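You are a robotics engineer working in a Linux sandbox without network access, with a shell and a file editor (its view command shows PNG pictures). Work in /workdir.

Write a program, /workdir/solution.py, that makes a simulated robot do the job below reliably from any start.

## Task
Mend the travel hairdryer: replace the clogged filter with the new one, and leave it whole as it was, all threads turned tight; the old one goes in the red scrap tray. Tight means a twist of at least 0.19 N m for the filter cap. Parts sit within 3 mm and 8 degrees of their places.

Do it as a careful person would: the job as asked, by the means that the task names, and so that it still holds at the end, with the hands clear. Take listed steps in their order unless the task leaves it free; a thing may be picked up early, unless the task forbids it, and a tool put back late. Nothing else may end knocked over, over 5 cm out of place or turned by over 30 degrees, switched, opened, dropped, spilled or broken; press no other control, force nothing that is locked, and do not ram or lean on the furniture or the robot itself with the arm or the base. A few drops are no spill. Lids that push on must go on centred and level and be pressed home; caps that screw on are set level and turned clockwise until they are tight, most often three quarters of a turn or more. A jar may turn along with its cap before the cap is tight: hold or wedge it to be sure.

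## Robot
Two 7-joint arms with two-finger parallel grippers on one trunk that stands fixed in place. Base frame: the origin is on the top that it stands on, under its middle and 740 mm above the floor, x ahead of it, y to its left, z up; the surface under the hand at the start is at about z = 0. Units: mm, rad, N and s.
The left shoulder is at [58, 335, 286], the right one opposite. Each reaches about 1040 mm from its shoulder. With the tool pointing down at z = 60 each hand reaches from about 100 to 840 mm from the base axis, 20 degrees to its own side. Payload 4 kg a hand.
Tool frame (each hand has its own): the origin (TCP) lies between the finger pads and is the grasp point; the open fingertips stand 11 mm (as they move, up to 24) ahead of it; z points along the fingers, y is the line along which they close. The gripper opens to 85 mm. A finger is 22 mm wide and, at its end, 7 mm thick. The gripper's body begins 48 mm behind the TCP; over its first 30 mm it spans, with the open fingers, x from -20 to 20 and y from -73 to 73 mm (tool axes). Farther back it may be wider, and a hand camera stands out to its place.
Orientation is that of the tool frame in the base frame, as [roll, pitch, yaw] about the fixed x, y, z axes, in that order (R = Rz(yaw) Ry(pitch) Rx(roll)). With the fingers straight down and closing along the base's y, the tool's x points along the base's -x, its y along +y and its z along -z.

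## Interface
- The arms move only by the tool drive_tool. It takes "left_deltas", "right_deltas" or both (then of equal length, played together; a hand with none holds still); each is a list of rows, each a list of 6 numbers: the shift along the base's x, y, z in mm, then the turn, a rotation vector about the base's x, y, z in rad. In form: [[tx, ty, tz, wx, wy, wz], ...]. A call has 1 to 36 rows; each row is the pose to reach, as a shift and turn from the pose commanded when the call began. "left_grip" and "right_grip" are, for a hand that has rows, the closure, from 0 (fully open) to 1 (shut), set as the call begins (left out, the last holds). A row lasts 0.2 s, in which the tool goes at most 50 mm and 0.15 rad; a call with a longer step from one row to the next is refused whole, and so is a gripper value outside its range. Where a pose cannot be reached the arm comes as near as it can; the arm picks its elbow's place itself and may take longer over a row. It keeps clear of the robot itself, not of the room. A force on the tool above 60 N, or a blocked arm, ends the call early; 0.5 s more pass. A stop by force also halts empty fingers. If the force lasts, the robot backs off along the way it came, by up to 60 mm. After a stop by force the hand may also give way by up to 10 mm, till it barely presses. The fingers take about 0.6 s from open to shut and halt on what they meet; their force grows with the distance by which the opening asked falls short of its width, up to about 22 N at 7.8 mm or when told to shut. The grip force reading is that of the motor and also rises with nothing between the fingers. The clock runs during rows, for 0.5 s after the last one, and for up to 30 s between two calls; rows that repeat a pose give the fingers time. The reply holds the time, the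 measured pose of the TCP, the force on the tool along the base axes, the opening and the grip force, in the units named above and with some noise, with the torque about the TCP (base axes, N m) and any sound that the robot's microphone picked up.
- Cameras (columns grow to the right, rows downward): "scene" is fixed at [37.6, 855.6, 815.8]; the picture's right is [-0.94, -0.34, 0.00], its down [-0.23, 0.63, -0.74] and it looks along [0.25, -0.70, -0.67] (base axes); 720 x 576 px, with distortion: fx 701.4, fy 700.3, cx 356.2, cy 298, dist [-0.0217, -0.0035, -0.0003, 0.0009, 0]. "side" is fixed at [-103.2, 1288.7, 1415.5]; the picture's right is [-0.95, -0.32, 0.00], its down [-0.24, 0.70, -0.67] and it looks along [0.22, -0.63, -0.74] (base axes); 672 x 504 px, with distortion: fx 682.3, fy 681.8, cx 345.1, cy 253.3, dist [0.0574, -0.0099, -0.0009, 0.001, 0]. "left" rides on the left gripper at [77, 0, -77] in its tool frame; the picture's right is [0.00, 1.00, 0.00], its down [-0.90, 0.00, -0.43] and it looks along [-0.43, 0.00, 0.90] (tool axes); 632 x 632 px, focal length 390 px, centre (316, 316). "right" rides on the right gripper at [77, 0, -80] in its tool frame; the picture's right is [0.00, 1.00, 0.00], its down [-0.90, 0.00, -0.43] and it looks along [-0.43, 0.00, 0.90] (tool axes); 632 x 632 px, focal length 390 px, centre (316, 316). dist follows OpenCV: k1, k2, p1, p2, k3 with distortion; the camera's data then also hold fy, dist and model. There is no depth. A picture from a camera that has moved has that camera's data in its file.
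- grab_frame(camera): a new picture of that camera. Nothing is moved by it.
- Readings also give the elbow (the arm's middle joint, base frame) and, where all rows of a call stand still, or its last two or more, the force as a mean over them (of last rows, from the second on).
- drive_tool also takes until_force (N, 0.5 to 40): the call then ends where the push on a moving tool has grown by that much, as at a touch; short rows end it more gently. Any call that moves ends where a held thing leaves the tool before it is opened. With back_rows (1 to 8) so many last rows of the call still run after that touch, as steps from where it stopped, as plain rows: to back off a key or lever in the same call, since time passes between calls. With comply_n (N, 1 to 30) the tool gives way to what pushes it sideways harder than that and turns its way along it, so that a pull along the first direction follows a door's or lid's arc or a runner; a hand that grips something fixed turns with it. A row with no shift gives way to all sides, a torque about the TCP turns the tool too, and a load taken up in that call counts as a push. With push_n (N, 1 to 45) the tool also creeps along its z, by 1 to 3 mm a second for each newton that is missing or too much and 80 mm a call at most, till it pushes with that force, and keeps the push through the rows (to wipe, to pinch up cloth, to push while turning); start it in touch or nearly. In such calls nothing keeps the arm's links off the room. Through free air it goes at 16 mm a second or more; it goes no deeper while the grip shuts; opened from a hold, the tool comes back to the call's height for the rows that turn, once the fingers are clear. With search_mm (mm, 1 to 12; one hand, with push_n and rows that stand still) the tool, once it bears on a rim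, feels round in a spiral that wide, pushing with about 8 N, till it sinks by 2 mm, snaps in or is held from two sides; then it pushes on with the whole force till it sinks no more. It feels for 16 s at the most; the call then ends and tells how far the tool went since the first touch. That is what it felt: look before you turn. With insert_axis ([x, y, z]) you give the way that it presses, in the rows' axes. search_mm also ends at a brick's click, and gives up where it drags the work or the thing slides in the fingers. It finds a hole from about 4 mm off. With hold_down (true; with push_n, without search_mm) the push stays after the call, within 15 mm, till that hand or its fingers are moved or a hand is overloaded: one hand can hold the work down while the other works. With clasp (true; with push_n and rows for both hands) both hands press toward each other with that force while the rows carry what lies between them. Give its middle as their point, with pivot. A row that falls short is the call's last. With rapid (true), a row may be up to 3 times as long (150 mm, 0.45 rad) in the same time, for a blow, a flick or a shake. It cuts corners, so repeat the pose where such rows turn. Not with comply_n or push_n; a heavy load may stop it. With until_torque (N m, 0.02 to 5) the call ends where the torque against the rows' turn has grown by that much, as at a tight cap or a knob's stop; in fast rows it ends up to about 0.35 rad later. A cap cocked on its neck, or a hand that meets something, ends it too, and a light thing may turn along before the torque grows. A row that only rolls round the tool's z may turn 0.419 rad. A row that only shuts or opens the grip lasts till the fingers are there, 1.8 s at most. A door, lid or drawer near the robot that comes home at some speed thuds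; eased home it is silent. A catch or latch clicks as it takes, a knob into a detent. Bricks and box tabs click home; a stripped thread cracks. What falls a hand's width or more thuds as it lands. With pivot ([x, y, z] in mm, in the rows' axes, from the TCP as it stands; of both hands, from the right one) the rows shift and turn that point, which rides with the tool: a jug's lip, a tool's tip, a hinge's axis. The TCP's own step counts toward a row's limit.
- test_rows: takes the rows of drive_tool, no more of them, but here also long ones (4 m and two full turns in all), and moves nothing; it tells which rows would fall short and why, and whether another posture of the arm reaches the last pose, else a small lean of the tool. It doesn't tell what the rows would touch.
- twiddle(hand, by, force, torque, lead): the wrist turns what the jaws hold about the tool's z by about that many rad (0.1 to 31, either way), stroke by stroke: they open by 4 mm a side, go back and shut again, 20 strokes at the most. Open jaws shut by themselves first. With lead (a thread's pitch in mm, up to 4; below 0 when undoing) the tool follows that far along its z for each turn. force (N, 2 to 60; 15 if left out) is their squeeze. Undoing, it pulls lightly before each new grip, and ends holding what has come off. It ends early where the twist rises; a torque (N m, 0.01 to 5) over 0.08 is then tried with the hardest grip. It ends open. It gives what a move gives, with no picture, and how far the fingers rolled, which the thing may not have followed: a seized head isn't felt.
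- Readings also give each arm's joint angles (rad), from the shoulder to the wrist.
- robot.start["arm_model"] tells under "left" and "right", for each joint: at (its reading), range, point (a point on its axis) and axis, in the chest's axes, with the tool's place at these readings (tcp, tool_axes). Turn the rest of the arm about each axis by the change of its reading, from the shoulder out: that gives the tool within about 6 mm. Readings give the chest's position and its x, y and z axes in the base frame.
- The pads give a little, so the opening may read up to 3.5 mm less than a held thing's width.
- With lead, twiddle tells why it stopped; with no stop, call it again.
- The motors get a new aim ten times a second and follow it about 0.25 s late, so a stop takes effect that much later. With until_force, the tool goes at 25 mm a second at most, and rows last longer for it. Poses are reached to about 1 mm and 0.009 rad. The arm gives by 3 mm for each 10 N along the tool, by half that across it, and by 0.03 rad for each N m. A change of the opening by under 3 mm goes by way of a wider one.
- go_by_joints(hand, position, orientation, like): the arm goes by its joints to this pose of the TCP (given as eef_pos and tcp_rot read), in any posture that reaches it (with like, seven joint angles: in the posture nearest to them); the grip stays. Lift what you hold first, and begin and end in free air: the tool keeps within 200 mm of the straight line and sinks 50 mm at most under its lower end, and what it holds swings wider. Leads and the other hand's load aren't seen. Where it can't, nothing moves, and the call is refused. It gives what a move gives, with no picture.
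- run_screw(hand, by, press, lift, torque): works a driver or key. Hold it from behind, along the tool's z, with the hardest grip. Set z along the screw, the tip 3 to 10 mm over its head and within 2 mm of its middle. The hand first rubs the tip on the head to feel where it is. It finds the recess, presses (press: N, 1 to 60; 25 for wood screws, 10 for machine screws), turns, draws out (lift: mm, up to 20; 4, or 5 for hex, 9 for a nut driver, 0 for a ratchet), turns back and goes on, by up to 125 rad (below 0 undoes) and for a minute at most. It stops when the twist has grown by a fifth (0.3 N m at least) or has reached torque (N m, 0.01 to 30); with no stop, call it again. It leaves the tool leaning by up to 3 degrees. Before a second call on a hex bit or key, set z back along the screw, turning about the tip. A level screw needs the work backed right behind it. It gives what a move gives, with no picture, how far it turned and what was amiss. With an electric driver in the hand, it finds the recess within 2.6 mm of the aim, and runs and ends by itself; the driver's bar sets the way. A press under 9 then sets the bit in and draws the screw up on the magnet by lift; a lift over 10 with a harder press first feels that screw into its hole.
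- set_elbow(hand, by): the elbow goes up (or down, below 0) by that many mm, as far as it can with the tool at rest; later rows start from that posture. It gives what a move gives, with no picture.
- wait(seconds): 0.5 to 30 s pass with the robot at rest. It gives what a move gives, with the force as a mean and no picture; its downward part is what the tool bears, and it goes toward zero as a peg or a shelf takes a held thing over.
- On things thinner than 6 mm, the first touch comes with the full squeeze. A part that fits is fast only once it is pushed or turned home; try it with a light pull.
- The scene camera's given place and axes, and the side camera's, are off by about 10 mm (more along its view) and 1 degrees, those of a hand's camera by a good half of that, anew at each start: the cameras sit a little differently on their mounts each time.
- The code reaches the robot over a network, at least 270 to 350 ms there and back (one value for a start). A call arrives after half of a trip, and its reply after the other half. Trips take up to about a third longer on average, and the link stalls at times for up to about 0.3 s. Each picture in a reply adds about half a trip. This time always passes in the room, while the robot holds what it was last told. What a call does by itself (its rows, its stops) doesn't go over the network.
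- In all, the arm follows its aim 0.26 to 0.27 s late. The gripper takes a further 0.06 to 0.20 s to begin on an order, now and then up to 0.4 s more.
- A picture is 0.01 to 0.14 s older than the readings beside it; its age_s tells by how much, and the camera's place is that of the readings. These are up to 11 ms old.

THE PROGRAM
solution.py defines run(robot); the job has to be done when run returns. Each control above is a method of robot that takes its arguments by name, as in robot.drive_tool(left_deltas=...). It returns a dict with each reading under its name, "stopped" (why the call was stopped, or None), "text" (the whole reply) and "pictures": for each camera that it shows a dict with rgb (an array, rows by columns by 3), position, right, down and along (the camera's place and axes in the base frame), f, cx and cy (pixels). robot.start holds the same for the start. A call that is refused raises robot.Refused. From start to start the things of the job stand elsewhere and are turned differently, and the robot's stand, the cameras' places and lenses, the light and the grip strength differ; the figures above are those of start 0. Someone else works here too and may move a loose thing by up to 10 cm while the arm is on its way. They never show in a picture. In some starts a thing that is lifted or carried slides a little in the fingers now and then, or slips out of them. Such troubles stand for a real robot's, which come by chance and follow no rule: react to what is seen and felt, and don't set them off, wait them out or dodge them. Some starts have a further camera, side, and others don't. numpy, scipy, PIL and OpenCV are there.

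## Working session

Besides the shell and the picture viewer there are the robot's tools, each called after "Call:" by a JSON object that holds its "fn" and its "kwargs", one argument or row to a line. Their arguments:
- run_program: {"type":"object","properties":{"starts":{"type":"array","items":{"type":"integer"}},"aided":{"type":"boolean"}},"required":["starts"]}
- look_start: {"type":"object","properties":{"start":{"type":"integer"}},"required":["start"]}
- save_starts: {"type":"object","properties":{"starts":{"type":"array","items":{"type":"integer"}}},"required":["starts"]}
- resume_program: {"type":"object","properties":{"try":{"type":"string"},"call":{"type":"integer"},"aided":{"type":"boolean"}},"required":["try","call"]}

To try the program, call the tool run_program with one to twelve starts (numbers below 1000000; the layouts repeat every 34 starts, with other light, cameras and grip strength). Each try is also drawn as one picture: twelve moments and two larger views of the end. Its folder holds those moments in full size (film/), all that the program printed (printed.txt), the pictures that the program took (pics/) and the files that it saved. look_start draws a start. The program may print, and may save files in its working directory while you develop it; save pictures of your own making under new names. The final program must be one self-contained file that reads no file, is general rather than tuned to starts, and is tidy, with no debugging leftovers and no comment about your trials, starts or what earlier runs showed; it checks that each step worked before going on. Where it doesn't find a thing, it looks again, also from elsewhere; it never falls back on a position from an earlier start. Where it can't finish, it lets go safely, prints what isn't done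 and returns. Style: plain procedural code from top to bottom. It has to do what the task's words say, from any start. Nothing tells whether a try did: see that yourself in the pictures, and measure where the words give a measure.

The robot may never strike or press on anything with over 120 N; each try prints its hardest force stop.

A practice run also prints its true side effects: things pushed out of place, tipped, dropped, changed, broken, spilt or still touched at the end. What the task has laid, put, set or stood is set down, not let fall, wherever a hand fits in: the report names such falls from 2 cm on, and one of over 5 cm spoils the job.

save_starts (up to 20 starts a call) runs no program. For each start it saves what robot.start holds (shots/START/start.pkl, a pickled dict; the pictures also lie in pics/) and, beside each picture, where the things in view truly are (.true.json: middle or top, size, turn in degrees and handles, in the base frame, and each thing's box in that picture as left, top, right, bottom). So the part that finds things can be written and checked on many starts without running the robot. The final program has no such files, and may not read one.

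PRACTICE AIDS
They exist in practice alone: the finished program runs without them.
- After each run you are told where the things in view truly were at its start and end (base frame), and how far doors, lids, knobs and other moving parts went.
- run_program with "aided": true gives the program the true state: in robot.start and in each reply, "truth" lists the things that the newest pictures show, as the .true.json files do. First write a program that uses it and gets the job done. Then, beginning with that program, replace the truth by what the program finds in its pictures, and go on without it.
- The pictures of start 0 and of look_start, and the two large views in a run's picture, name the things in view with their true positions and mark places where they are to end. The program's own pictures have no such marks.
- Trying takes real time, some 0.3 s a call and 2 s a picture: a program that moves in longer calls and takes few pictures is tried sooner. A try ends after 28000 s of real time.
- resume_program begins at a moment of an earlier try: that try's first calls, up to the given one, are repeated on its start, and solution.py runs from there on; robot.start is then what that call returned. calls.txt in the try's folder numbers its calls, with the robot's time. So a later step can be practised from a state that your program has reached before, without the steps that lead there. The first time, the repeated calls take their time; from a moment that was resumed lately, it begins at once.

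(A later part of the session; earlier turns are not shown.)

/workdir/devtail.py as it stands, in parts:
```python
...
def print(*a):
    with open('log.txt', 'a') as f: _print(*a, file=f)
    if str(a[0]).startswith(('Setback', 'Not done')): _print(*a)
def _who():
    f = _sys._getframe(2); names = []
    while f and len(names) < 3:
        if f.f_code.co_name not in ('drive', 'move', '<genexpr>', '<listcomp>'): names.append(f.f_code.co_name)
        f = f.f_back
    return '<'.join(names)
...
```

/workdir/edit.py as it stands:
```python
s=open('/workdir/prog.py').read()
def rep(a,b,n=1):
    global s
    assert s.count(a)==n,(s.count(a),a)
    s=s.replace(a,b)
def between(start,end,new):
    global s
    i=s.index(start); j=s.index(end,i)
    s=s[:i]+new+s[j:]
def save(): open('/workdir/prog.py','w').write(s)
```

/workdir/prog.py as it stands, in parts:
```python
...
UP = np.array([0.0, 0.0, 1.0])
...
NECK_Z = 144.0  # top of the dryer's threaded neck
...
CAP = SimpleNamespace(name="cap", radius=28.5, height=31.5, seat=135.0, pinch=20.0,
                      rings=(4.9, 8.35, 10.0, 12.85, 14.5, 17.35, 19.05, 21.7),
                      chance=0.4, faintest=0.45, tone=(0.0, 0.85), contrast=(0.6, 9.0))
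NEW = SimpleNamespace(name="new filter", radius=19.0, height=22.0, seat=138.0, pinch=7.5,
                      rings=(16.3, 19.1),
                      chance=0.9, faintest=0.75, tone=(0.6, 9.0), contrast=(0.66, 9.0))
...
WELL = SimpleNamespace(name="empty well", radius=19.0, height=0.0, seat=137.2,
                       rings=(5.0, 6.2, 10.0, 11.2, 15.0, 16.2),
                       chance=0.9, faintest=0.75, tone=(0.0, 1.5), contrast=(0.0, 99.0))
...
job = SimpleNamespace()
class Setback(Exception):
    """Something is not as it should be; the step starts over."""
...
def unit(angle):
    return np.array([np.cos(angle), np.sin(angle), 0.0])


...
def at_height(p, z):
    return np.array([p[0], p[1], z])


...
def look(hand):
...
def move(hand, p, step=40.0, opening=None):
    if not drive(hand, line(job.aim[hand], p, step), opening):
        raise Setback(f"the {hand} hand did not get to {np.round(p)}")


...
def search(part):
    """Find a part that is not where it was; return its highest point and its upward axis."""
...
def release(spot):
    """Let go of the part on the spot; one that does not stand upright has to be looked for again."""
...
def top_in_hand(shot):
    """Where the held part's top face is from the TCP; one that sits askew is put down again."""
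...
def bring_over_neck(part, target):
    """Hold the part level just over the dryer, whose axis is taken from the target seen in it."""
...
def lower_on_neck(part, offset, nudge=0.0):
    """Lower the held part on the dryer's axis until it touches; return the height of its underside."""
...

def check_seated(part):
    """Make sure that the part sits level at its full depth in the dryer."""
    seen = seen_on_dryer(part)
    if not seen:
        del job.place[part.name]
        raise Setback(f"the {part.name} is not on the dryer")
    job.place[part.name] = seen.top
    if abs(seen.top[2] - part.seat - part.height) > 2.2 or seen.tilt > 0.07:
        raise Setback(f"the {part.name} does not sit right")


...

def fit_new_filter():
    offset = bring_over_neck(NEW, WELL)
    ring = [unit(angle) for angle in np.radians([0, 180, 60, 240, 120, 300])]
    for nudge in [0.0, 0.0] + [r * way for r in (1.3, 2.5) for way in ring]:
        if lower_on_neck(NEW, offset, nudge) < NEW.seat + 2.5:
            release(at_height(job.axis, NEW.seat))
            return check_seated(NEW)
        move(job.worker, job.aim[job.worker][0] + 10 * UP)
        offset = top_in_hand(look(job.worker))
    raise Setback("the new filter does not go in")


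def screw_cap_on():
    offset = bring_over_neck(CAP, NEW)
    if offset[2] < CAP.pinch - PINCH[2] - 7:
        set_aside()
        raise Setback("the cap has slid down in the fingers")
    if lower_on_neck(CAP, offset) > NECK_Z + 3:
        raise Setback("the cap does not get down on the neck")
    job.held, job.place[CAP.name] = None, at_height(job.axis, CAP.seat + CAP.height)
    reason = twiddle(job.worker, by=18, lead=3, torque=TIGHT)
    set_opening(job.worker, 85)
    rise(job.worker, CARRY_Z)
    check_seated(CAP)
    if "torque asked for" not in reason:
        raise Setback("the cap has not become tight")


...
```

View /workdir/runs/027_start1013/film.png

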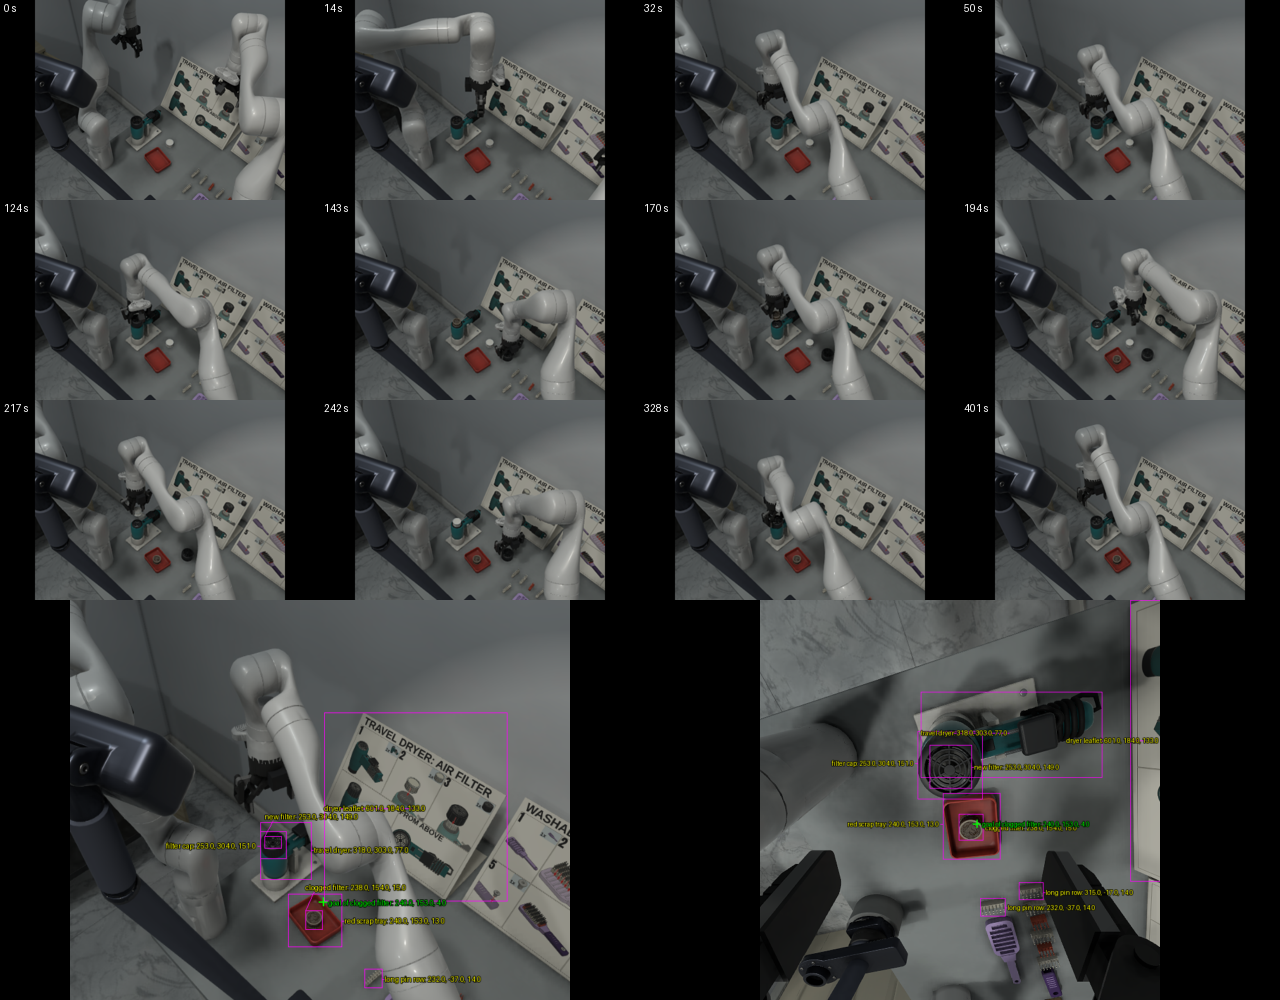

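```bash
cd /workdir && cat prog.py devtail.py > solution.py && python3 - <<'E'
import glob,re,numpy as np
def vec(s): return np.array([float(x) for x in s.replace(',',' ').split()])
for f in sorted(glob.glob('runs/02[34]_*/log.txt')):
    L=open(f).read().split('\n')
    i=max(k for k,l in enumerate(L) if 'touch<lower_on_neck<screw' in l)
    j=max(k for k,l in enumerate(L[:i]) if l.startswith('    cap'))
    P=lambda l: vec(re.search(r' p\[([^\]]*)\]',l).group(1))
    top=vec(re.search(r'top\[([^\]]*)\]',L[j]).group(1)); off=top-P(L[j-2])
    ax=vec(re.search(r'level\[([^\]]*)\]',L[j-3]).group(1))
    fin=vec(re.search(r'top\[([^\]]*)\]',[l for l in L if l.startswith('    cap')][-1]).group(1))
    first=vec(re.search(r'top\[([^\]]*)\]',[L[k+1] for k,l in enumerate(L) if 'look<confirm' in l][1]).group(1))
    tw=sum(float(re.search(r'rolled: ([-\d.]+)',l).group(1)) for l in L if 'twiddle<screw' in l)
    c=P(L[i])+off
    yaw=vec(re.search(r' r\[([^\]]*)\]',L[i]).group(1))[1]; R=np.array([[np.cos(yaw),np.sin(yaw)],[-np.sin(yaw),np.cos(yaw)]])
    print(f[9:-8],'under %.1f'%(c[2]-31.5),'tw %.1f'%tw,'cap-axis',(R@(c-ax)[:2]).round(1),'cap-final',(R@(c-fin)[:2]).round(1),'cap-first',(R@(c-first)[:2]).round(1),'off',(R@off[:2]).round(1))
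E
```

```text
start102 under 138.5 tw 9.4 cap-axis [-0.6  0.3] cap-final [-1.  -0.7] cap-first [-0.1 -1.4] off [-0.6 -0.4]
start105 under 138.8 tw 9.1 cap-axis [0.4 0.3] cap-final [-0.4  0.7] cap-first [-0.3 -0.4] off [ 0.7 -0.5]
start107 under 143.7 tw 18.3 cap-axis [-0.2 -0.2] cap-final [-2.5 -0.8] cap-first [-2.3 -0.5] off [-0.5 -0.2]
start110 under 143.4 tw 14.9 cap-axis [0.4 0.2] cap-final [ 0.  -1.3] cap-first [ 0.7 -1.6] off [-0.8 -0.3]
start111 under 143.1 tw 11.9 cap-axis [0.1 0.2] cap-final [-2.3  0.6] cap-first [-1.6  0.2] off [-0.4  0.3]
start117 under 142.8 tw 12.3 cap-axis [0.2 0.5] cap-final [0.1 0.2] cap-first [ 0.1 -1.2] off [-2.8 -0.9]
start119 under 143.9 tw 12.1 cap-axis [-0.   0.6] cap-final [-1.9  0.9] cap-first [-0.6 -0.2] off [0.5 1. ]
start121 under 143.4 tw 12.2 cap-axis [ 0.7 -0. ] cap-final [-0.8 -0.1] cap-first [-0.6 -0.5] off [ 0.1 -2. ]
start124 under 137.9 tw 9.2 cap-axis [-0.3  0.4] cap-final [-0.6  0.3] cap-first [ 0.5 -0.6] off [ 0.4 -0.4]
start128 under 144.1 tw 12.1 cap-axis [-0.1  0.1] cap-final [-1.1  1.4] cap-first [-1.   0.3] off [-0.9  0.7]
start132 under 144.1 tw 12.1 cap-axis [-0.3 -0.4] cap-final [-1.   0.8] cap-first [-0.6 -0.1] off [-0.   0.5]
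start7 under 143.2 tw 11.7 cap-axis [0.4 0.6] cap-final [-0.1  0.9] cap-first [0.8 0.9] off [-0.9  0.5]
start204 under 138.7 tw 9.4 cap-axis [-0.3 -0.6] cap-final [-1.3 -0.2] cap-first [ 0. -1.] off [-1.6  0.4]
start206 under 137.8 tw 9.5 cap-axis [-0.  -0.3] cap-final [-1.2 -0.5] cap-first [-0.4 -1.4] off [-1.2 -1.5]
start207 under 138.4 tw 9.2 cap-axis [-0.3  0.2] cap-final [ 0.1 -0.8] cap-first [ 0.3 -0.9] off [-2.8  0.9]
start208 under 145.7 tw 11.8 cap-axis [0.3 0.2] cap-final [0.3 0.4] cap-first [ 0.9 -0.5] off [-0.6 -0.4]
start210 under 143.1 tw 12.2 cap-axis [0.1 0.1] cap-final [-1.8  0.1] cap-first [-1.6 -0.9] off [-1.2 -0.4]
start212 under 136.5 tw 9.2 cap-axis [-0.3 -0.4] cap-final [-0.9  0. ] cap-first [-0.7 -0.9] off [ 0.1 -0.5]
start214 under 138.6 tw 9.2 cap-axis [-0.4  0.1] cap-final [-0.   0.8] cap-first [ 0.2 -0.6] off [-1.4  1.2]
start216 under 138.4 tw 9.2 cap-axis [-0.5 -0.5] cap-final [-0.6  0.3] cap-first [-0.7 -0.6] off [-0.7  0.7]
start218 under 138.1 tw 9.2 cap-axis [-1. -1.] cap-final [-1.7 -0.6] cap-first [-0.7 -0.9] off [-1.3 -0.2]
start220 under 138.7 tw 9.2 cap-axis [-0.6 -0.2] cap-final [-1.2  0.7] cap-first [-0.2 -0.4] off [-0.7 -0.7]
start222 under 138.6 tw 9.2 cap-axis [0.1 0.5] cap-final [-0.8  0.2] cap-first [ 0.2 -0.8] off [-0.6  0.1]
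start224 under 137.5 tw 9.3 cap-axis [-0.   0.7] cap-final [-1.4  0.1] cap-first [-0.  -0.2] off [ 1.2 -0.5]
```

Call:
{"fn": "run_program", "kwargs": {
  "starts": [1013],
  "aided": true
}}

```text
start 1013: the program ran to its end; ended at 350 s after 132 calls; force stops 0; side effects: none; picture: runs/028_start1013/film.png
truly, at the start (base frame, mm): new filter middle [350.0, 178.0, 11.0], turned -22.0 degrees; filter cap middle [253.0, 303.0, 151.0], turned 0.0 degrees; clogged filter middle [253.0, 303.0, 149.0], turned 0.0 degrees; scrap tray top [240.0, 153.0, 4.0], turned -99.0 degrees; travel dryer middle [318.0, 303.0, 77.0], turned 0.0 degrees; dryer leaflet middle [601.0, 184.0, 133.0], turned -89.0 degrees; long pin row middle [315.0, -17.0, 14.0], turned -94.0 degrees; long pin row middle [315.0, -62.0, 14.0], turned -90.0 degrees; short pin row middle [315.0, -107.0, 14.0], turned -86.0 degrees; long pin row middle [315.0, -152.0, 14.0], turned -94.0 degrees; hairbrush leaflet middle [631.0, -267.0, 133.0], turned -90.0 degrees; long pin row middle [232.0, -37.0, 14.0], turned -94.0 degrees; short pin row middle [315.0, -197.0, 14.0], turned -90.0 degrees
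truly, at the end (base frame, mm): new filter middle [254.0, 303.0, 149.0], turned -101.0 degrees; filter cap middle [254.0, 303.0, 151.0], turned -18.0 degrees; clogged filter middle [235.0, 152.0, 15.0], turned -84.0 degrees; scrap tray top [240.0, 153.0, 4.0], turned -99.0 degrees; travel dryer middle [319.0, 303.0, 77.0], turned 0.0 degrees; red scrap tray middle [240.0, 153.0, 13.0], turned -99.0 degrees; dryer leaflet middle [601.0, 184.0, 133.0], turned -89.0 degrees; long pin row middle [315.0, -17.0, 14.0], turned -94.0 degrees; long pin row middle [232.0, -37.0, 14.0], turned -94.0 degrees
Setback: the cap is not where it was
```

```bash
cd /workdir && python3 - <<'E'
import glob,re,numpy as np
def vec(s): return np.array([float(x) for x in s.replace(',',' ').split()])
R=[]
for f in sorted(glob.glob('runs/0[12]*/log.txt')):
    L=open(f).read().split('\n')
    T=[l for l in L if 'twiddle<screw' in l and 'rolled' in l]
    t=[l for l in L if 'touch<lower_on_neck<screw' in l]
    if not T or len(t)!=1: continue
    P=lambda l: vec(re.search(r' p\[([^\]]*)\]',l).group(1))
    R.append((round(sum(float(re.search(r'rolled: ([-\d.]+)',l).group(1)) for l in T),1),float(P(t[0])[2]),*[float(P(l)[2]) for l in T]))
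R.sort()
for lo,hi in ((0,10),(10,13),(13,99)):
    S=[r for r in R if lo<=r[0]<hi]; print(lo,hi,len(S),'end z',min(r[-1] for r in S),max(r[-1] for r in S))
print([r for r in R if r[0]>13])
E
```

```text
0 10 27 end z 161.6 164.6
10 13 39 end z 160.8 170.1
13 99 9 end z 166.3 173.2
[(14.1, 170.2, 166.3), (14.9, 169.9, 167.2, 168.0), (14.9, 170.6, 167.1, 167.9), (15.0, 170.5, 167.6, 169.5), (15.0, 170.6, 167.3, 169.2), (18.3, 170.6, 173.9, 173.2), (24.3, 170.9, 175.2, 173.1), (24.3, 171.5, 173.8, 172.7), (24.3, 172.0, 175.1, 171.8)]
```

```bash
cd /workdir && cp prog.py prog_v027.py && python3 - <<'E'
from edit import *
rep('''def check_seated(part):''','''def feel_into_place(part, offset):
    """Lower the held part, trying round about while it lands on the rim; tell whether it got past."""
    ring = [unit(job.yaw + angle) for angle in np.radians([0, 180, 60, 240, 120, 300])]
    for nudge in [0.0, 0.0] + [r * way for r in (1.3, 2.5) for way in ring]:
        if lower_on_neck(part, offset, nudge) < NECK_Z - 3.5:
            return True
        move(job.worker, job.aim[job.worker][0] + 10 * UP)
        offset = top_in_hand(look(job.worker))
    return False


def check_seated(part):''')
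between('def fit_new_filter','def screw_cap_on','''def fit_new_filter():
    if not feel_into_place(NEW, bring_over_neck(NEW, WELL)):
        raise Setback("the new filter does not go in")
    release(at_height(job.axis, NEW.seat))
    check_seated(NEW)


''')
rep('''    if lower_on_neck(CAP, offset) > NECK_Z + 3:
''','''    # A cap that stays on the rim still finds the thread as it is turned.
    if not feel_into_place(CAP, offset) and lower_on_neck(CAP, offset) > NECK_Z + 3:
''')
save()
E
cat prog.py devtail.py > solution.py; sed -i 's/while f and len(names) < 3/while f and len(names) < 4/' devtail.py; cat prog.py devtail.py > solution.py
cat > fe.py <<'E'
import sys,re,numpy as np
def vec(s): return np.array([float(x) for x in s.replace(',',' ').split()])
P=lambda l: vec(re.search(r' p\[([^\]]*)\]',l).group(1))
for d in sys.argv[1:]:
    L=open(d+'/log.txt').read().split('\n'); o={'fit':[],'scr':[]}; tilt=None
    for i,l in enumerate(L):
        m=re.search(r'touch<lower_on_neck<feel_into_place<(...)',l)
        if m:
            j=max(k for k in range(i) if re.match('    (cap|new filter)',L[k]))
            o[m.group(1)].append('%.1f/%s'%(P(l)[2],re.search(r'tilt ([\d.]+)',L[j]).group(1)))
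    tw=[re.search(r'rolled: ([-\d.]+)',l).group(1)[:5]+('T' if 'torque asked' in l else '') for l in L if 'twiddle<screw' in l and 'rolled' in l]
    print(d[9:],'filter',*o['fit'],'| cap',*o['scr'],'| tw',*tw)
E
```

```text
(no output)
```

Call:
{"fn": "run_program", "kwargs": {
  "starts": [107,110,111,117,119,128,1013,1016,1030,1019],
  "aided": true
}}

```text
start 107: the program ran to its end; ended at 360 s after 145 calls; force stops 0; side effects: none; picture: runs/029_start107/film.png
truly, at the start (base frame, mm): new filter middle [64.0, 586.0, 11.0], turned -123.0 degrees; filter cap middle [153.0, 553.0, 151.0], turned 0.0 degrees; clogged filter middle [153.0, 553.0, 149.0], turned 0.0 degrees; scrap tray top [204.0, 422.0, 4.0], turned -159.0 degrees; hairbrush leaflet middle [531.0, -17.0, 133.0], turned -90.0 degrees; travel dryer middle [218.0, 553.0, 77.0], turned 0.0 degrees; short pin row middle [215.0, 53.0, 14.0], turned -90.0 degrees; long pin row middle [215.0, 8.0, 14.0], turned -86.0 degrees; long pin row middle [215.0, 98.0, 14.0], turned -94.0 degrees; short pin row middle [215.0, 143.0, 14.0], turned -86.0 degrees; brush grip middle [213.0, -85.0, 9.0], turned -85.0 degrees; long pin row middle [215.0, 188.0, 14.0], turned -90.0 degrees; long pin row middle [215.0, 233.0, 14.0], turned -94.0 degrees; brush body middle [132.0, 53.0, 7.0], turned -90.0 degrees; peg block middle [207.0, -192.0, 10.0], turned -90.0 degrees; long pin row middle [132.0, 213.0, 14.0], turned -94.0 degrees
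truly, at the end (base frame, mm): new filter middle [154.0, 553.0, 149.0], turned -174.0 degrees; filter cap middle [154.0, 552.0, 151.0], turned 0.0 degrees; clogged filter middle [205.0, 422.0, 15.0], turned 69.0 degrees; scrap tray top [204.0, 423.0, 4.0], turned -159.0 degrees; travel dryer middle [219.0, 554.0, 77.0], turned 1.0 degrees; red scrap tray middle [204.0, 423.0, 13.0], turned -159.0 degrees; peg block middle [207.0, -192.0, 10.0], turned -90.0 degrees; long pin row middle [215.0, 233.0, 14.0], turned -94.0 degrees; long pin row middle [132.0, 213.0, 14.0], turned -94.0 degrees; dryer leaflet middle [531.0, 433.0, 133.0], turned -90.0 degrees

start 110: the program ran to its end; ended at 347 s after 131 calls; force stops 0; side effects: none; picture: runs/029_start110/film.png
truly, at the start (base frame, mm): new filter middle [333.0, 185.0, 11.0], turned -98.0 degrees; filter cap middle [203.0, 303.0, 151.0], turned 0.0 degrees; clogged filter middle [203.0, 303.0, 149.0], turned 0.0 degrees; scrap tray top [210.0, 138.0, 4.0], turned -104.0 degrees; long pin row middle [265.0, -17.0, 14.0], turned -94.0 degrees; long pin row middle [265.0, -62.0, 14.0], turned -90.0 degrees; dryer leaflet middle [575.0, 174.0, 133.0], turned -88.0 degrees; short pin row middle [265.0, -107.0, 14.0], turned -86.0 degrees; long pin row middle [265.0, -152.0, 14.0], turned -94.0 degrees; long pin row middle [182.0, -37.0, 14.0], turned -94.0 degrees; red scrap tray middle [210.0, 138.0, 13.0], turned -104.0 degrees; short pin row middle [265.0, -197.0, 14.0], turned -90.0 degrees; travel dryer middle [268.0, 303.0, 77.0], turned 0.0 degrees; hairbrush leaflet middle [581.0, -267.0, 133.0], turned -90.0 degrees; brush body middle [182.0, -197.0, 7.0], turned -90.0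 degrees; long pin row middle [265.0, -242.0, 14.0], turned -86.0 degrees
truly, at the end (base frame, mm): new filter middle [204.0, 303.0, 149.0], turned 146.0 degrees; filter cap middle [204.0, 303.0, 151.0], turned 21.0 degrees; clogged filter middle [213.0, 138.0, 15.0], turned 129.0 degrees; scrap tray top [210.0, 138.0, 4.0], turned -104.0 degrees; travel dryer middle [269.0, 303.0, 77.0], turned 0.0 degrees; red scrap tray middle [210.0, 138.0, 13.0], turned -104.0 degrees; long pin row middle [265.0, -17.0, 14.0], turned -94.0 degrees; dryer leaflet middle [575.0, 174.0, 133.0], turned -88.0 degrees; long pin row middle [182.0, -37.0, 14.0], turned -94.0 degrees
Setback: the cap is not where it was

start 111: the program ran to its end; ended at 395 s after 157 calls; force stops 0; side effects: none; picture: runs/029_start111/film.png
truly, at the start (base frame, mm): new filter middle [301.0, 376.0, 11.0], turned -95.0 degrees; filter cap middle [203.0, 303.0, 151.0], turned 0.0 degrees; clogged filter middle [203.0, 303.0, 149.0], turned 0.0 degrees; scrap tray top [230.0, 184.0, 4.0], turned 113.0 degrees; dryer leaflet middle [569.0, 181.0, 133.0], turned -87.0 degrees; long pin row middle [265.0, -17.0, 14.0], turned -94.0 degrees; long pin row middle [265.0, -62.0, 14.0], turned -90.0 degrees; travel dryer middle [268.0, 303.0, 77.0], turned 0.0 degrees; red scrap tray middle [230.0, 184.0, 13.0], turned 113.0 degrees; short pin row middle [265.0, -107.0, 14.0], turned -86.0 degrees; long pin row middle [182.0, -37.0, 14.0], turned -94.0 degrees; long pin row middle [265.0, -152.0, 14.0], turned -94.0 degrees; short pin row middle [265.0, -197.0, 14.0], turned -90.0 degrees; brush body middle [182.0, -197.0, 7.0], turned -90.0 degrees; long pin row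 middle [265.0, -242.0, 14.0], turned -86.0 degrees; hairbrush leaflet middle [581.0, -267.0, 133.0], turned -90.0 degrees
truly, at the end (base frame, mm): new filter middle [205.0, 304.0, 149.0], turned 97.0 degrees; filter cap middle [204.0, 304.0, 151.0], turned 2.0 degrees; clogged filter middle [230.0, 185.0, 15.0], turned -15.0 degrees; scrap tray top [230.0, 184.0, 4.0], turned 113.0 degrees; travel dryer middle [269.0, 303.0, 77.0], turned 0.0 degrees; red scrap tray middle [230.0, 184.0, 13.0], turned 113.0 degrees; long pin row middle [265.0, -17.0, 14.0], turned -94.0 degrees; dryer leaflet middle [569.0, 181.0, 133.0], turned -87.0 degrees; long pin row middle [182.0, -37.0, 14.0], turned -94.0 degrees
Setback: the new filter has to be taken again from straight above

start 117: the program ran to its end; ended at 404 s after 179 calls; force stops 0; side effects: none; picture: runs/029_start117/film.png
truly, at the start (base frame, mm): new filter middle [275.0, 433.0, 11.0], turned -16.0 degrees; filter cap middle [153.0, 553.0, 151.0], turned 0.0 degrees; clogged filter middle [153.0, 553.0, 149.0], turned 0.0 degrees; scrap tray top [31.0, 498.0, 4.0], turned 79.0 degrees; hairbrush leaflet middle [531.0, -17.0, 133.0], turned -90.0 degrees; travel dryer middle [218.0, 553.0, 77.0], turned 0.0 degrees; red scrap tray middle [31.0, 498.0, 13.0], turned 79.0 degrees; long pin row middle [215.0, 98.0, 14.0], turned -94.0 degrees; short pin row middle [215.0, 53.0, 14.0], turned -90.0 degrees; short pin row middle [215.0, 143.0, 14.0], turned -86.0 degrees; long pin row middle [215.0, 8.0, 14.0], turned -86.0 degrees; long pin row middle [215.0, 188.0, 14.0], turned -90.0 degrees; long pin row middle [215.0, 233.0, 14.0], turned -94.0 degrees
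truly, at the end (base frame, mm): new filter middle [154.0, 553.0, 149.0], turned -95.0 degrees; filter cap middle [154.0, 552.0, 151.0], turned 2.0 degrees; clogged filter middle [32.0, 499.0, 15.0], turned -87.0 degrees; scrap tray top [31.0, 498.0, 4.0], turned 79.0 degrees; travel dryer middle [219.0, 553.0, 77.0], turned 1.0 degrees; red scrap tray middle [31.0, 498.0, 13.0], turned 79.0 degrees; dryer leaflet middle [494.0, 439.0, 133.0], turned -89.0 degrees; peg block middle [207.0, -192.0, 10.0], turned -90.0 degrees; long pin row middle [215.0, 233.0, 14.0], turned -94.0 degrees; long pin row middle [132.0, 213.0, 14.0], turned -94.0 degrees
Setback: the new filter has to be taken again from straight above
Setback: the new filter is not where it was

start 119: the program ran to its end; ended at 363 s after 147 calls; force stops 0; side effects: none; picture: runs/029_start119/film.png
truly, at the start (base frame, mm): new filter middle [212.0, 383.0, 11.0], turned 142.0 degrees; filter cap middle [153.0, 553.0, 151.0], turned 0.0 degrees; clogged filter middle [153.0, 553.0, 149.0], turned 0.0 degrees; scrap tray top [42.0, 504.0, 4.0], turned 180.0 degrees; hairbrush leaflet middle [531.0, -17.0, 133.0], turned -90.0 degrees; short pin row middle [215.0, 53.0, 14.0], turned -90.0 degrees; long pin row middle [215.0, 98.0, 14.0], turned -94.0 degrees; long pin row middle [215.0, 8.0, 14.0], turned -86.0 degrees; travel dryer middle [218.0, 553.0, 77.0], turned 0.0 degrees; short pin row middle [215.0, 143.0, 14.0], turned -86.0 degrees; long pin row middle [215.0, 188.0, 14.0], turned -90.0 degrees; brush grip middle [213.0, -85.0, 9.0], turned -85.0 degrees; long pin row middle [215.0, 233.0, 14.0], turned -94.0 degrees; brush body middle [132.0, 53.0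, 7.0], turned -90.0 degrees
truly, at the end (base frame, mm): new filter middle [155.0, 553.0, 149.0], turned -54.0 degrees; filter cap middle [154.0, 553.0, 151.0], turned 10.0 degrees; clogged filter middle [39.0, 509.0, 15.0], turned 39.0 degrees; scrap tray top [42.0, 504.0, 4.0], turned 180.0 degrees; travel dryer middle [219.0, 553.0, 77.0], turned 0.0 degrees; red scrap tray middle [42.0, 504.0, 13.0], turned 180.0 degrees; peg block middle [207.0, -192.0, 10.0], turned -90.0 degrees; long pin row middle [215.0, 233.0, 14.0], turned -94.0 degrees; dryer leaflet middle [520.0, 430.0, 133.0], turned -94.0 degrees; long pin row middle [132.0, 213.0, 14.0], turned -94.0 degrees
Setback: the new filter has to be taken again from straight above

start 128: the program ran to its end; ended at 345 s after 136 calls; force stops 0; side effects: none; picture: runs/029_start128/film.png
truly, at the start (base frame, mm): new filter middle [153.0, 629.0, 11.0], turned 77.0 degrees; filter cap middle [153.0, 553.0, 151.0], turned 0.0 degrees; clogged filter middle [153.0, 553.0, 149.0], turned 0.0 degrees; scrap tray top [189.0, 419.0, 4.0], turned -71.0 degrees; hairbrush leaflet middle [531.0, -17.0, 133.0], turned -90.0 degrees; long pin row middle [215.0, 8.0, 14.0], turned -86.0 degrees; short pin row middle [215.0, 53.0, 14.0], turned -90.0 degrees; long pin row middle [215.0, 98.0, 14.0], turned -94.0 degrees; travel dryer middle [218.0, 553.0, 77.0], turned 0.0 degrees; short pin row middle [215.0, 143.0, 14.0], turned -86.0 degrees; brush grip middle [213.0, -85.0, 9.0], turned -85.0 degrees; long pin row middle [215.0, 188.0, 14.0], turned -90.0 degrees; brush body middle [132.0, 53.0, 7.0], turned -90.0 degrees; long pin row middle [215.0, 233.0, 14.0], turned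 -94.0 degrees; peg block middle [207.0, -192.0, 10.0], turned -90.0 degrees
truly, at the end (base frame, mm): new filter middle [154.0, 553.0, 149.0], turned 27.0 degrees; filter cap middle [154.0, 553.0, 151.0], turned 75.0 degrees; clogged filter middle [191.0, 419.0, 15.0], turned -48.0 degrees; scrap tray top [189.0, 419.0, 4.0], turned -71.0 degrees; travel dryer middle [219.0, 553.0, 77.0], turned 0.0 degrees; red scrap tray middle [189.0, 419.0, 13.0], turned -71.0 degrees; dryer leaflet middle [462.0, 430.0, 133.0], turned -87.0 degrees; peg block middle [207.0, -192.0, 10.0], turned -90.0 degrees; long pin row middle [215.0, 233.0, 14.0], turned -94.0 degrees; long pin row middle [132.0, 213.0, 14.0], turned -94.0 degrees
Setback: the new filter has to be taken again from straight above

start 1013: the program ran to its end; ended at 396 s after 157 calls; force stops 0; side effects: none; picture: runs/029_start1013/film.png
truly, at the start (base frame, mm): new filter middle [350.0, 178.0, 11.0], turned -22.0 degrees; filter cap middle [253.0, 303.0, 151.0], turned 0.0 degrees; clogged filter middle [253.0, 303.0, 149.0], turned 0.0 degrees; scrap tray top [240.0, 153.0, 4.0], turned -99.0 degrees; travel dryer middle [318.0, 303.0, 77.0], turned 0.0 degrees; dryer leaflet middle [601.0, 184.0, 133.0], turned -89.0 degrees; long pin row middle [315.0, -17.0, 14.0], turned -94.0 degrees; long pin row middle [315.0, -62.0, 14.0], turned -90.0 degrees; short pin row middle [315.0, -107.0, 14.0], turned -86.0 degrees; long pin row middle [315.0, -152.0, 14.0], turned -94.0 degrees; hairbrush leaflet middle [631.0, -267.0, 133.0], turned -90.0 degrees; long pin row middle [232.0, -37.0, 14.0], turned -94.0 degrees; short pin row middle [315.0, -197.0, 14.0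], turned -90.0 degrees
truly, at the end (base frame, mm): new filter middle [255.0, 303.0, 149.0], turned -51.0 degrees; filter cap middle [254.0, 303.0, 151.0], turned -8.0 degrees; clogged filter middle [238.0, 152.0, 15.0], turned -87.0 degrees; scrap tray top [240.0, 153.0, 4.0], turned -99.0 degrees; travel dryer middle [319.0, 303.0, 77.0], turned 0.0 degrees; red scrap tray middle [240.0, 153.0, 13.0], turned -99.0 degrees; dryer leaflet middle [601.0, 184.0, 133.0], turned -89.0 degrees; long pin row middle [315.0, -17.0, 14.0], turned -94.0 degrees; long pin row middle [232.0, -37.0, 14.0], turned -94.0 degrees
Setback: the new filter is not where it was
Setback: the cap has shifted in the fingers

start 1016: the program ran to its end; ended at 381 s after 170 calls; force stops 0; side effects: none; picture: runs/029_start1016/film.png
truly, at the start (base frame, mm): new filter middle [96.0, 631.0, 11.0], turned -45.0 degrees; filter cap middle [153.0, 553.0, 151.0], turned 0.0 degrees; clogged filter middle [153.0, 553.0, 149.0], turned 0.0 degrees; scrap tray top [237.0, 428.0, 4.0], turned -104.0 degrees; hairbrush leaflet middle [531.0, -17.0, 133.0], turned -90.0 degrees; long pin row middle [215.0, 8.0, 14.0], turned -86.0 degrees; short pin row middle [215.0, 53.0, 14.0], turned -90.0 degrees; long pin row middle [215.0, 98.0, 14.0], turned -94.0 degrees; brush grip middle [213.0, -85.0, 9.0], turned -85.0 degrees; short pin row middle [215.0, 143.0, 14.0], turned -86.0 degrees; travel dryer middle [218.0, 553.0, 77.0], turned 0.0 degrees; long pin row middle [215.0, 188.0, 14.0], turned -90.0 degrees; brush body middle [132.0, 53.0, 7.0], turned -90.0 degrees; long pin row middle [215.0, 233.0, 14.0], turned -94.0 degrees; peg block middle [207.0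, -192.0, 10.0], turned -90.0 degrees; long pin row middle [132.0, 213.0, 14.0], turned -94.0 degrees
truly, at the end (base frame, mm): new filter middle [153.0, 552.0, 149.0], turned -91.0 degrees; filter cap middle [154.0, 553.0, 151.0], turned -1.0 degrees; clogged filter middle [242.0, 429.0, 15.0], turned 99.0 degrees; scrap tray top [237.0, 428.0, 4.0], turned -104.0 degrees; travel dryer middle [219.0, 553.0, 77.0], turned 0.0 degrees; red scrap tray middle [237.0, 428.0, 13.0], turned -104.0 degrees; dryer leaflet middle [449.0, 424.0, 133.0], turned -91.0 degrees; peg block middle [207.0, -192.0, 10.0], turned -90.0 degrees; long pin row middle [215.0, 233.0, 14.0], turned -94.0 degrees; long pin row middle [132.0, 213.0, 14.0], turned -94.0 degrees

start 1030: the program ran to its end; ended at 335 s after 135 calls; force stops 0; side effects: none; picture: runs/029_start1030/film.png
truly, at the start (base frame, mm): new filter middle [316.0, 215.0, 11.0], turned -120.0 degrees; filter cap middle [203.0, 303.0, 151.0], turned 0.0 degrees; clogged filter middle [203.0, 303.0, 149.0], turned 0.0 degrees; scrap tray top [178.0, 188.0, 4.0], turned -69.0 degrees; travel dryer middle [268.0, 303.0, 77.0], turned 0.0 degrees; dryer leaflet middle [573.0, 178.0, 133.0], turned -91.0 degrees; long pin row middle [265.0, -17.0, 14.0], turned -94.0 degrees; long pin row middle [265.0, -62.0, 14.0], turned -90.0 degrees; short pin row middle [265.0, -107.0, 14.0], turned -86.0 degrees; long pin row middle [182.0, -37.0, 14.0], turned -94.0 degrees; long pin row middle [265.0, -152.0, 14.0], turned -94.0 degrees; red scrap tray middle [178.0, 188.0, 13.0], turned -69.0 degrees
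truly, at the end (base frame, mm): new filter middle [204.0, 304.0, 149.0], turned -23.0 degrees; filter cap middle [204.0, 304.0, 151.0], turned -2.0 degrees; clogged filter middle [178.0, 188.0, 15.0], turned -24.0 degrees; scrap tray top [178.0, 188.0, 4.0], turned -69.0 degrees; travel dryer middle [269.0, 303.0, 77.0], turned -1.0 degrees; red scrap tray middle [178.0, 188.0, 13.0], turned -69.0 degrees; long pin row middle [265.0, -17.0, 14.0], turned -94.0 degrees; dryer leaflet middle [573.0, 178.0, 133.0], turned -91.0 degrees; long pin row middle [182.0, -37.0, 14.0], turned -94.0 degrees

start 1019: the program ran to its end; ended at 328 s after 128 calls; force stops 0; side effects: none; picture: runs/029_start1019/film.png
truly, at the start (base frame, mm): new filter middle [295.0, 201.0, 11.0], turned -176.0 degrees; filter cap middle [203.0, 303.0, 151.0], turned 0.0 degrees; clogged filter middle [203.0, 303.0, 149.0], turned 0.0 degrees; scrap tray top [158.0, 112.0, 4.0], turned 22.0 degrees; dryer leaflet middle [541.0, 187.0, 133.0], turned -94.0 degrees; long pin row middle [265.0, -17.0, 14.0], turned -94.0 degrees; travel dryer middle [268.0, 303.0, 77.0], turned 0.0 degrees; long pin row middle [265.0, -62.0, 14.0], turned -90.0 degrees; hairbrush leaflet middle [581.0, -267.0, 133.0], turned -90.0 degrees; short pin row middle [265.0, -107.0, 14.0], turned -86.0 degrees; long pin row middle [265.0, -152.0, 14.0], turned -94.0 degrees
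truly, at the end (base frame, mm): new filter middle [205.0, 304.0, 149.0], turned -81.0 degrees; filter cap middle [204.0, 303.0, 151.0], turned -1.0 degrees; clogged filter middle [160.0, 110.0, 15.0], turned 66.0 degrees; scrap tray top [158.0, 112.0, 4.0], turned 22.0 degrees; travel dryer middle [269.0, 303.0, 77.0], turned -1.0 degrees; red scrap tray middle [158.0, 112.0, 13.0], turned 22.0 degrees; dryer leaflet middle [541.0, 187.0, 133.0], turned -94.0 degrees; long pin row middle [265.0, -17.0, 14.0], turned -94.0 degrees; long pin row middle [182.0, -37.0, 14.0], turned -94.0 degrees
```

```bash
cd /workdir && python3 fe.py runs/029_*; python3 st.py runs/029_* | cut -c1-140
```

```text
start1013 filter 167.7/0.4 | cap 165.3/0.1 | tw 9.46T
start1016 filter 172.0/1.0 172.6/0.3 172.9/0.4 167.1/0.6 | cap 171.4/0.3 171.4/0.3 171.3/0.3 171.5/1.3 166.4/0.6 | tw 9.233T
start1019 filter 167.3/0.4 | cap 169.6/0.7 164.8/0.5 | tw 9.233T
start1030 filter 167.0/0.3 | cap 170.9/0.3 171.1/0.2 165.9/0.2 | tw 9.215T
start107 filter 167.0/0.1 | cap 170.5/0.3 170.5/0.0 170.6/0.1 165.4/0.2 | tw 9.215T
start110 filter 167.3/0.8 | cap 165.8/0.9 | tw 9.215T
start111 filter 167.7/0.3 | cap 169.9/0.3 164.9/0.3 | tw 9.39T
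start117 filter 172.5/1.0 167.5/0.9 | cap 169.9/0.2 164.9/0.7 | tw 9.111T
start119 filter 172.3/0.1 167.2/0.2 | cap 165.2/0.2 | tw 9.111T
start128 filter 167.6/0.2 | cap 165.4/0.0 | tw 9.128T
029_start1013 ev [1.1] ins 0 tw -12.4 9.46T slide [] fin 166.8 0.5 tests 0 oor 0 unw 0  new filter [348. 178.]->[436. 162.] 90
029_start1016 ev [1.16] ins 0 tw -12.2 9.233T slide [] fin 166.5 0.3 tests 0 oor 0 unw 0 
029_start1019 ev [0.8] ins 0 tw -10.8 9.233T slide [] fin 166.7 0.2 tests 0 oor 0 unw 0 
029_start1030 ev [1.35] ins 0 tw -10.9 9.215T slide [] fin 166.6 0.5 tests 0 oor 0 unw 0 
029_start107 ev [1.43] ins 0 tw -12.2 9.215T slide [] fin 166.9 0.2 tests 0 oor 0 unw 0 
029_start110 ev [1.12] ins 0 tw -10.8 9.215T slide [] fin 166.2 0.3 tests 0 oor 0 unw 0  cap [343.  81.]->[413. 106.] 74
029_start111 ev [1.36] ins 0 tw -10.8 9.39T slide [] fin 166.6 0.2 tests 0 oor 0 unw 0 
029_start117 ev [0.96] ins 0 tw -12.2 9.111T slide [] fin 166.7 0.6 tests 0 oor 0 unw 0  new filter [303. 153.]->[286. 214.] 64
029_start119 ev [1.42] ins 0 tw -12.2 9.111T slide [] fin 166.9 0.4 tests 0 oor 0 unw 0 
029_start128 ev [1.46] ins 0 tw -12.2 9.128T slide [] fin 166.6 0.3 tests 0 oor 0 unw 0 
```

```bash
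cd /workdir && grep -n -B22 'has shifted' runs/029_start1013/log.txt | cut -c1-170 | grep -v 'home_in\|TRUTH' | head -24; grep -B22 'has shifted' runs/029_start1013/log.txt | grep TRUTH | tail -1
```

```text
162-    cap: level[362.6  74.1  31.5] top[362.3  73.7  30.8] score 1.53 tilt 0.1 tone 0.31 contrast 0.76
163-    cap: level[352.2  55.    2. ] top[353.7  57.9   6.9] score 0.60 tilt 1.3 tone 0.30 contrast 1.39
169-#114 270s drive touch<take<pick_up<bring_over_neck r p[361.9, 73.7, 26.6] r[0.0, 1.19] w75.1 q[0.8, 0.8, -0.2, 1.6, 0.2, 0.7, 0.1]  
170-#115 272s drive set_opening<take<pick_up<bring_over_neck r p[362.0, 73.9, 27.1] r[-0.0, 1.19] w55.8 q[0.8, 0.8, -0.2, 1.6, 0.2, 0.7, 0.1]  
171-#116 274s drive take<pick_up<bring_over_neck<screw_cap_on r p[361.9, 74.1, 52.6] r[-0.0, 1.19] w55.8 q[0.8, 0.8, -0.2, 1.6, 0.2, 0.8, 0.1]  
172-#117 277s drive rise<take<pick_up<bring_over_neck r p[363.3, 74.2, 219.6] r[-0.0, 1.19] w55.9 q[0.8, 0.6, -0.3, 1.4, 0.1, 1.2, 0.2]  
173-#118 279s drive travel<bring_over_neck<screw_cap_on<insist r p[247.5, 285.4, 259.5] r[0.0, 1.28] w55.9 q[1.2, 0.9, -0.3, 0.6, 0.2, 1.6, -0.1]  
174-#119 look right look<bring_over_neck<screw_cap_on<insist
176-    cap: level[239.2 274.1 259.5] top[242.9 282.1 266.9] score 0.43 tilt 0.1 tone 0.09 contrast 0.86
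177-#121 284s drive hover<set_aside<top_in_hand<bring_over_neck r p[361.2, 71.0, 221.1] r[-0.0, 1.19] w55.9 q[0.8, 0.5, -0.3, 1.4, 0.1, 1.2, 0.1]  
178-#122 286s drive set_down<set_aside<top_in_hand<bring_over_neck r p[361.1, 69.6, 62.5] r[-0.0, 1.19] w55.9 q[0.8, 0.7, -0.2, 1.6, 0.2, 0.8, 0.1]  
179-#123 291s drive touch<set_down<set_aside<top_in_hand r p[360.3, 70.8, 20.3] r[-0.0, 1.19] w55.9 q[0.8, 0.8, -0.2, 1.7, 0.2, 0.7, 0.1] stopped in row 24 (right hand): 
180-#124 293s drive set_opening<release<set_down<set_aside r p[360.4, 70.8, 20.3] r[-0.0, 1.19] w71.4 q[0.8, 0.8, -0.2, 1.7, 0.2, 0.7, 0.1]  
181-#125 295s drive release<set_down<set_aside<top_in_hand r p[361.5, 71.1, 60.4] r[-0.0, 1.19] w71.4 q[0.8, 0.8, -0.2, 1.6, 0.2, 0.8, 0.1]  
182-#126 297s drive rise<release<set_down<set_aside r p[361.5, 71.3, 220.1] r[-0.0, 1.19] w71.4 q[0.8, 0.5, -0.3, 1.4, 0.2, 1.2, 0.1]  
183:Setback: the cap has shifted in the fingers
    TRUTH [('new filter', [252.0, 301.0, 149.0], -50.0, 0), ('filter cap', [247.0, 285.0, 260.0], 175.0, 0), ('clogged filter', [238.0, 152.0, 15.0], -87.0, 0)]
```

```bash
cd /workdir && cp prog.py solution.py && awk 'length>110' solution.py; sed -n '/^def feel_into_place/,/^def check_seated/p;/^def scrap_old_filter/,$p' solution.py
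```

```text
def feel_into_place(part, offset):
    """Lower the held part, trying round about while it lands on the rim; tell whether it got past."""
    ring = [unit(job.yaw + angle) for angle in np.radians([0, 180, 60, 240, 120, 300])]
    for nudge in [0.0, 0.0] + [r * way for r in (1.3, 2.5) for way in ring]:
        if lower_on_neck(part, offset, nudge) < NECK_Z - 3.5:
            return True
        move(job.worker, job.aim[job.worker][0] + 10 * UP)
        offset = top_in_hand(look(job.worker))
    return False


def check_seated(part):
def scrap_old_filter():
    tray = job.tray = job.tray or search_tray()
    # A filter that has fallen onto the tray is stood in its middle, unless the hand cannot get at it.
    if job.attempt > 5 and not job.held and in_tray(locate(OLD)):
        return
    hand = pick_up(OLD)
    if not hover(OLD, resting_on(tray.middle), [hand], LEANS):
        raise Setback("the hand does not get into the tray")
    move(hand, resting_on(tray.middle)(job.aim[hand][1]) + 110 * UP)
    # The held filter may hide the tray, so its place counts as unknown until it is seen afterwards.
    job.tray, in_view = None, find_tray([look(hand)], tolerance=15)
    if in_view and apart(in_view.middle, tray.middle) > 10:
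        raise Setback("the tray has moved")
    set_down(tray.middle)
    shot = look(hand)
    job.place.pop(OLD.name, None)
    seen = measure(shot, OLD, tray.middle + OLD.height * UP, reach=35, rise=4)
    if shows(seen, OLD):
        job.place[OLD.name], job.up[OLD.name] = seen.level, UP
    job.tray = find_tray([shot], tolerance=15) or search_tray()
    if not in_tray(locate(OLD)):
        raise Setback("the clogged filter is not in the tray")


def fit_new_filter():
    if not feel_into_place(NEW, bring_over_neck(NEW, WELL)):
        raise Setback("the new filter does not go in")
    release(at_height(job.axis, NEW.seat))
    check_seated(NEW)


def screw_cap_on():
    offset = bring_over_neck(CAP, NEW)
    if offset[2] < CAP.pinch - PINCH[2] - 7:
        set_aside()
        raise Setback("the cap has slid down in the fingers")
    # A cap that stays on the rim still finds the thread as it is turned.
    if not feel_into_place(CAP, offset) and lower_on_neck(CAP, offset) > NECK_Z + 3:
        raise Setback("the cap does not get down on the neck")
    job.held, job.place[CAP.name] = None, at_height(job.axis, CAP.seat + CAP.height)
    reason = twiddle(job.worker, by=18, lead=3, torque=TIGHT)
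    set_opening(job.worker, 85)
    rise(job.worker, CARRY_Z)
    check_seated(CAP)
    if "torque asked for" not in reason:
        raise Setback("the cap has not become tight")


def insist(step, tries):
    """Run a step until it has worked, lifting the hand clear after each setback."""
    for attempt in range(tries):
        job.attempt = attempt
        try:
            if attempt:
                if not job.held:
                    set_opening(job.active, job.reply[job.active + "_gripper_width"] + 12)
                rise(job.active, CARRY_Z)
            step()
            return True
        except (Setback, job.robot.Refused) as why:
            print("Setback:", why)
    return False


def clear_away():
    if job.held:
        set_aside()
    for hand in HANDS:
        rise(hand, LOOK_Z, 85)


def run(robot):
    start = robot.start
    chest, chest_axes = np.array(start["chest position"]), np.array(start["chest axes"]).T
    job.robot, job.reply, job.shoulder, job.sense = robot, start, {}, {}
    for hand in HANDS:
        points = np.array(start["arm_model"][hand]["point"]) @ chest_axes.T + chest
        job.shoulder[hand] = at_height(points[0], points[1][2])
        job.sense[hand] = np.sign(start["arm_model"][hand]["axis"][0][2])
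    job.aim = {hand: measured(hand) for hand in HANDS}
    # A wall may stand beside an arm, so only a hand that is already out there swings out to its side.
    job.roomy = [hand for hand in HANDS if job.aim[hand][0][1] / job.shoulder[hand][1] > 1]
    job.active, job.axis, job.tray, job.held, job.blocked = HANDS[0], None, None, None, []

    steps = [("find the dryer, the new filter and the tray", find_things, 2),
             ("take the cap off", take_cap_off, 12),
             ("put the clogged filter in the tray", scrap_old_filter, 12),
             ("fit the new filter", fit_new_filter, 14),
             ("screw the cap on tight", screw_cap_on, 14)]
    while steps and insist(*steps[0][1:]):
        print("Done:", steps.pop(0)[0])
    for what, _, _ in steps:
        print("Not done:", what)
    if not insist(clear_away, 3):
        print("Not done: get the hands free and clear")
```

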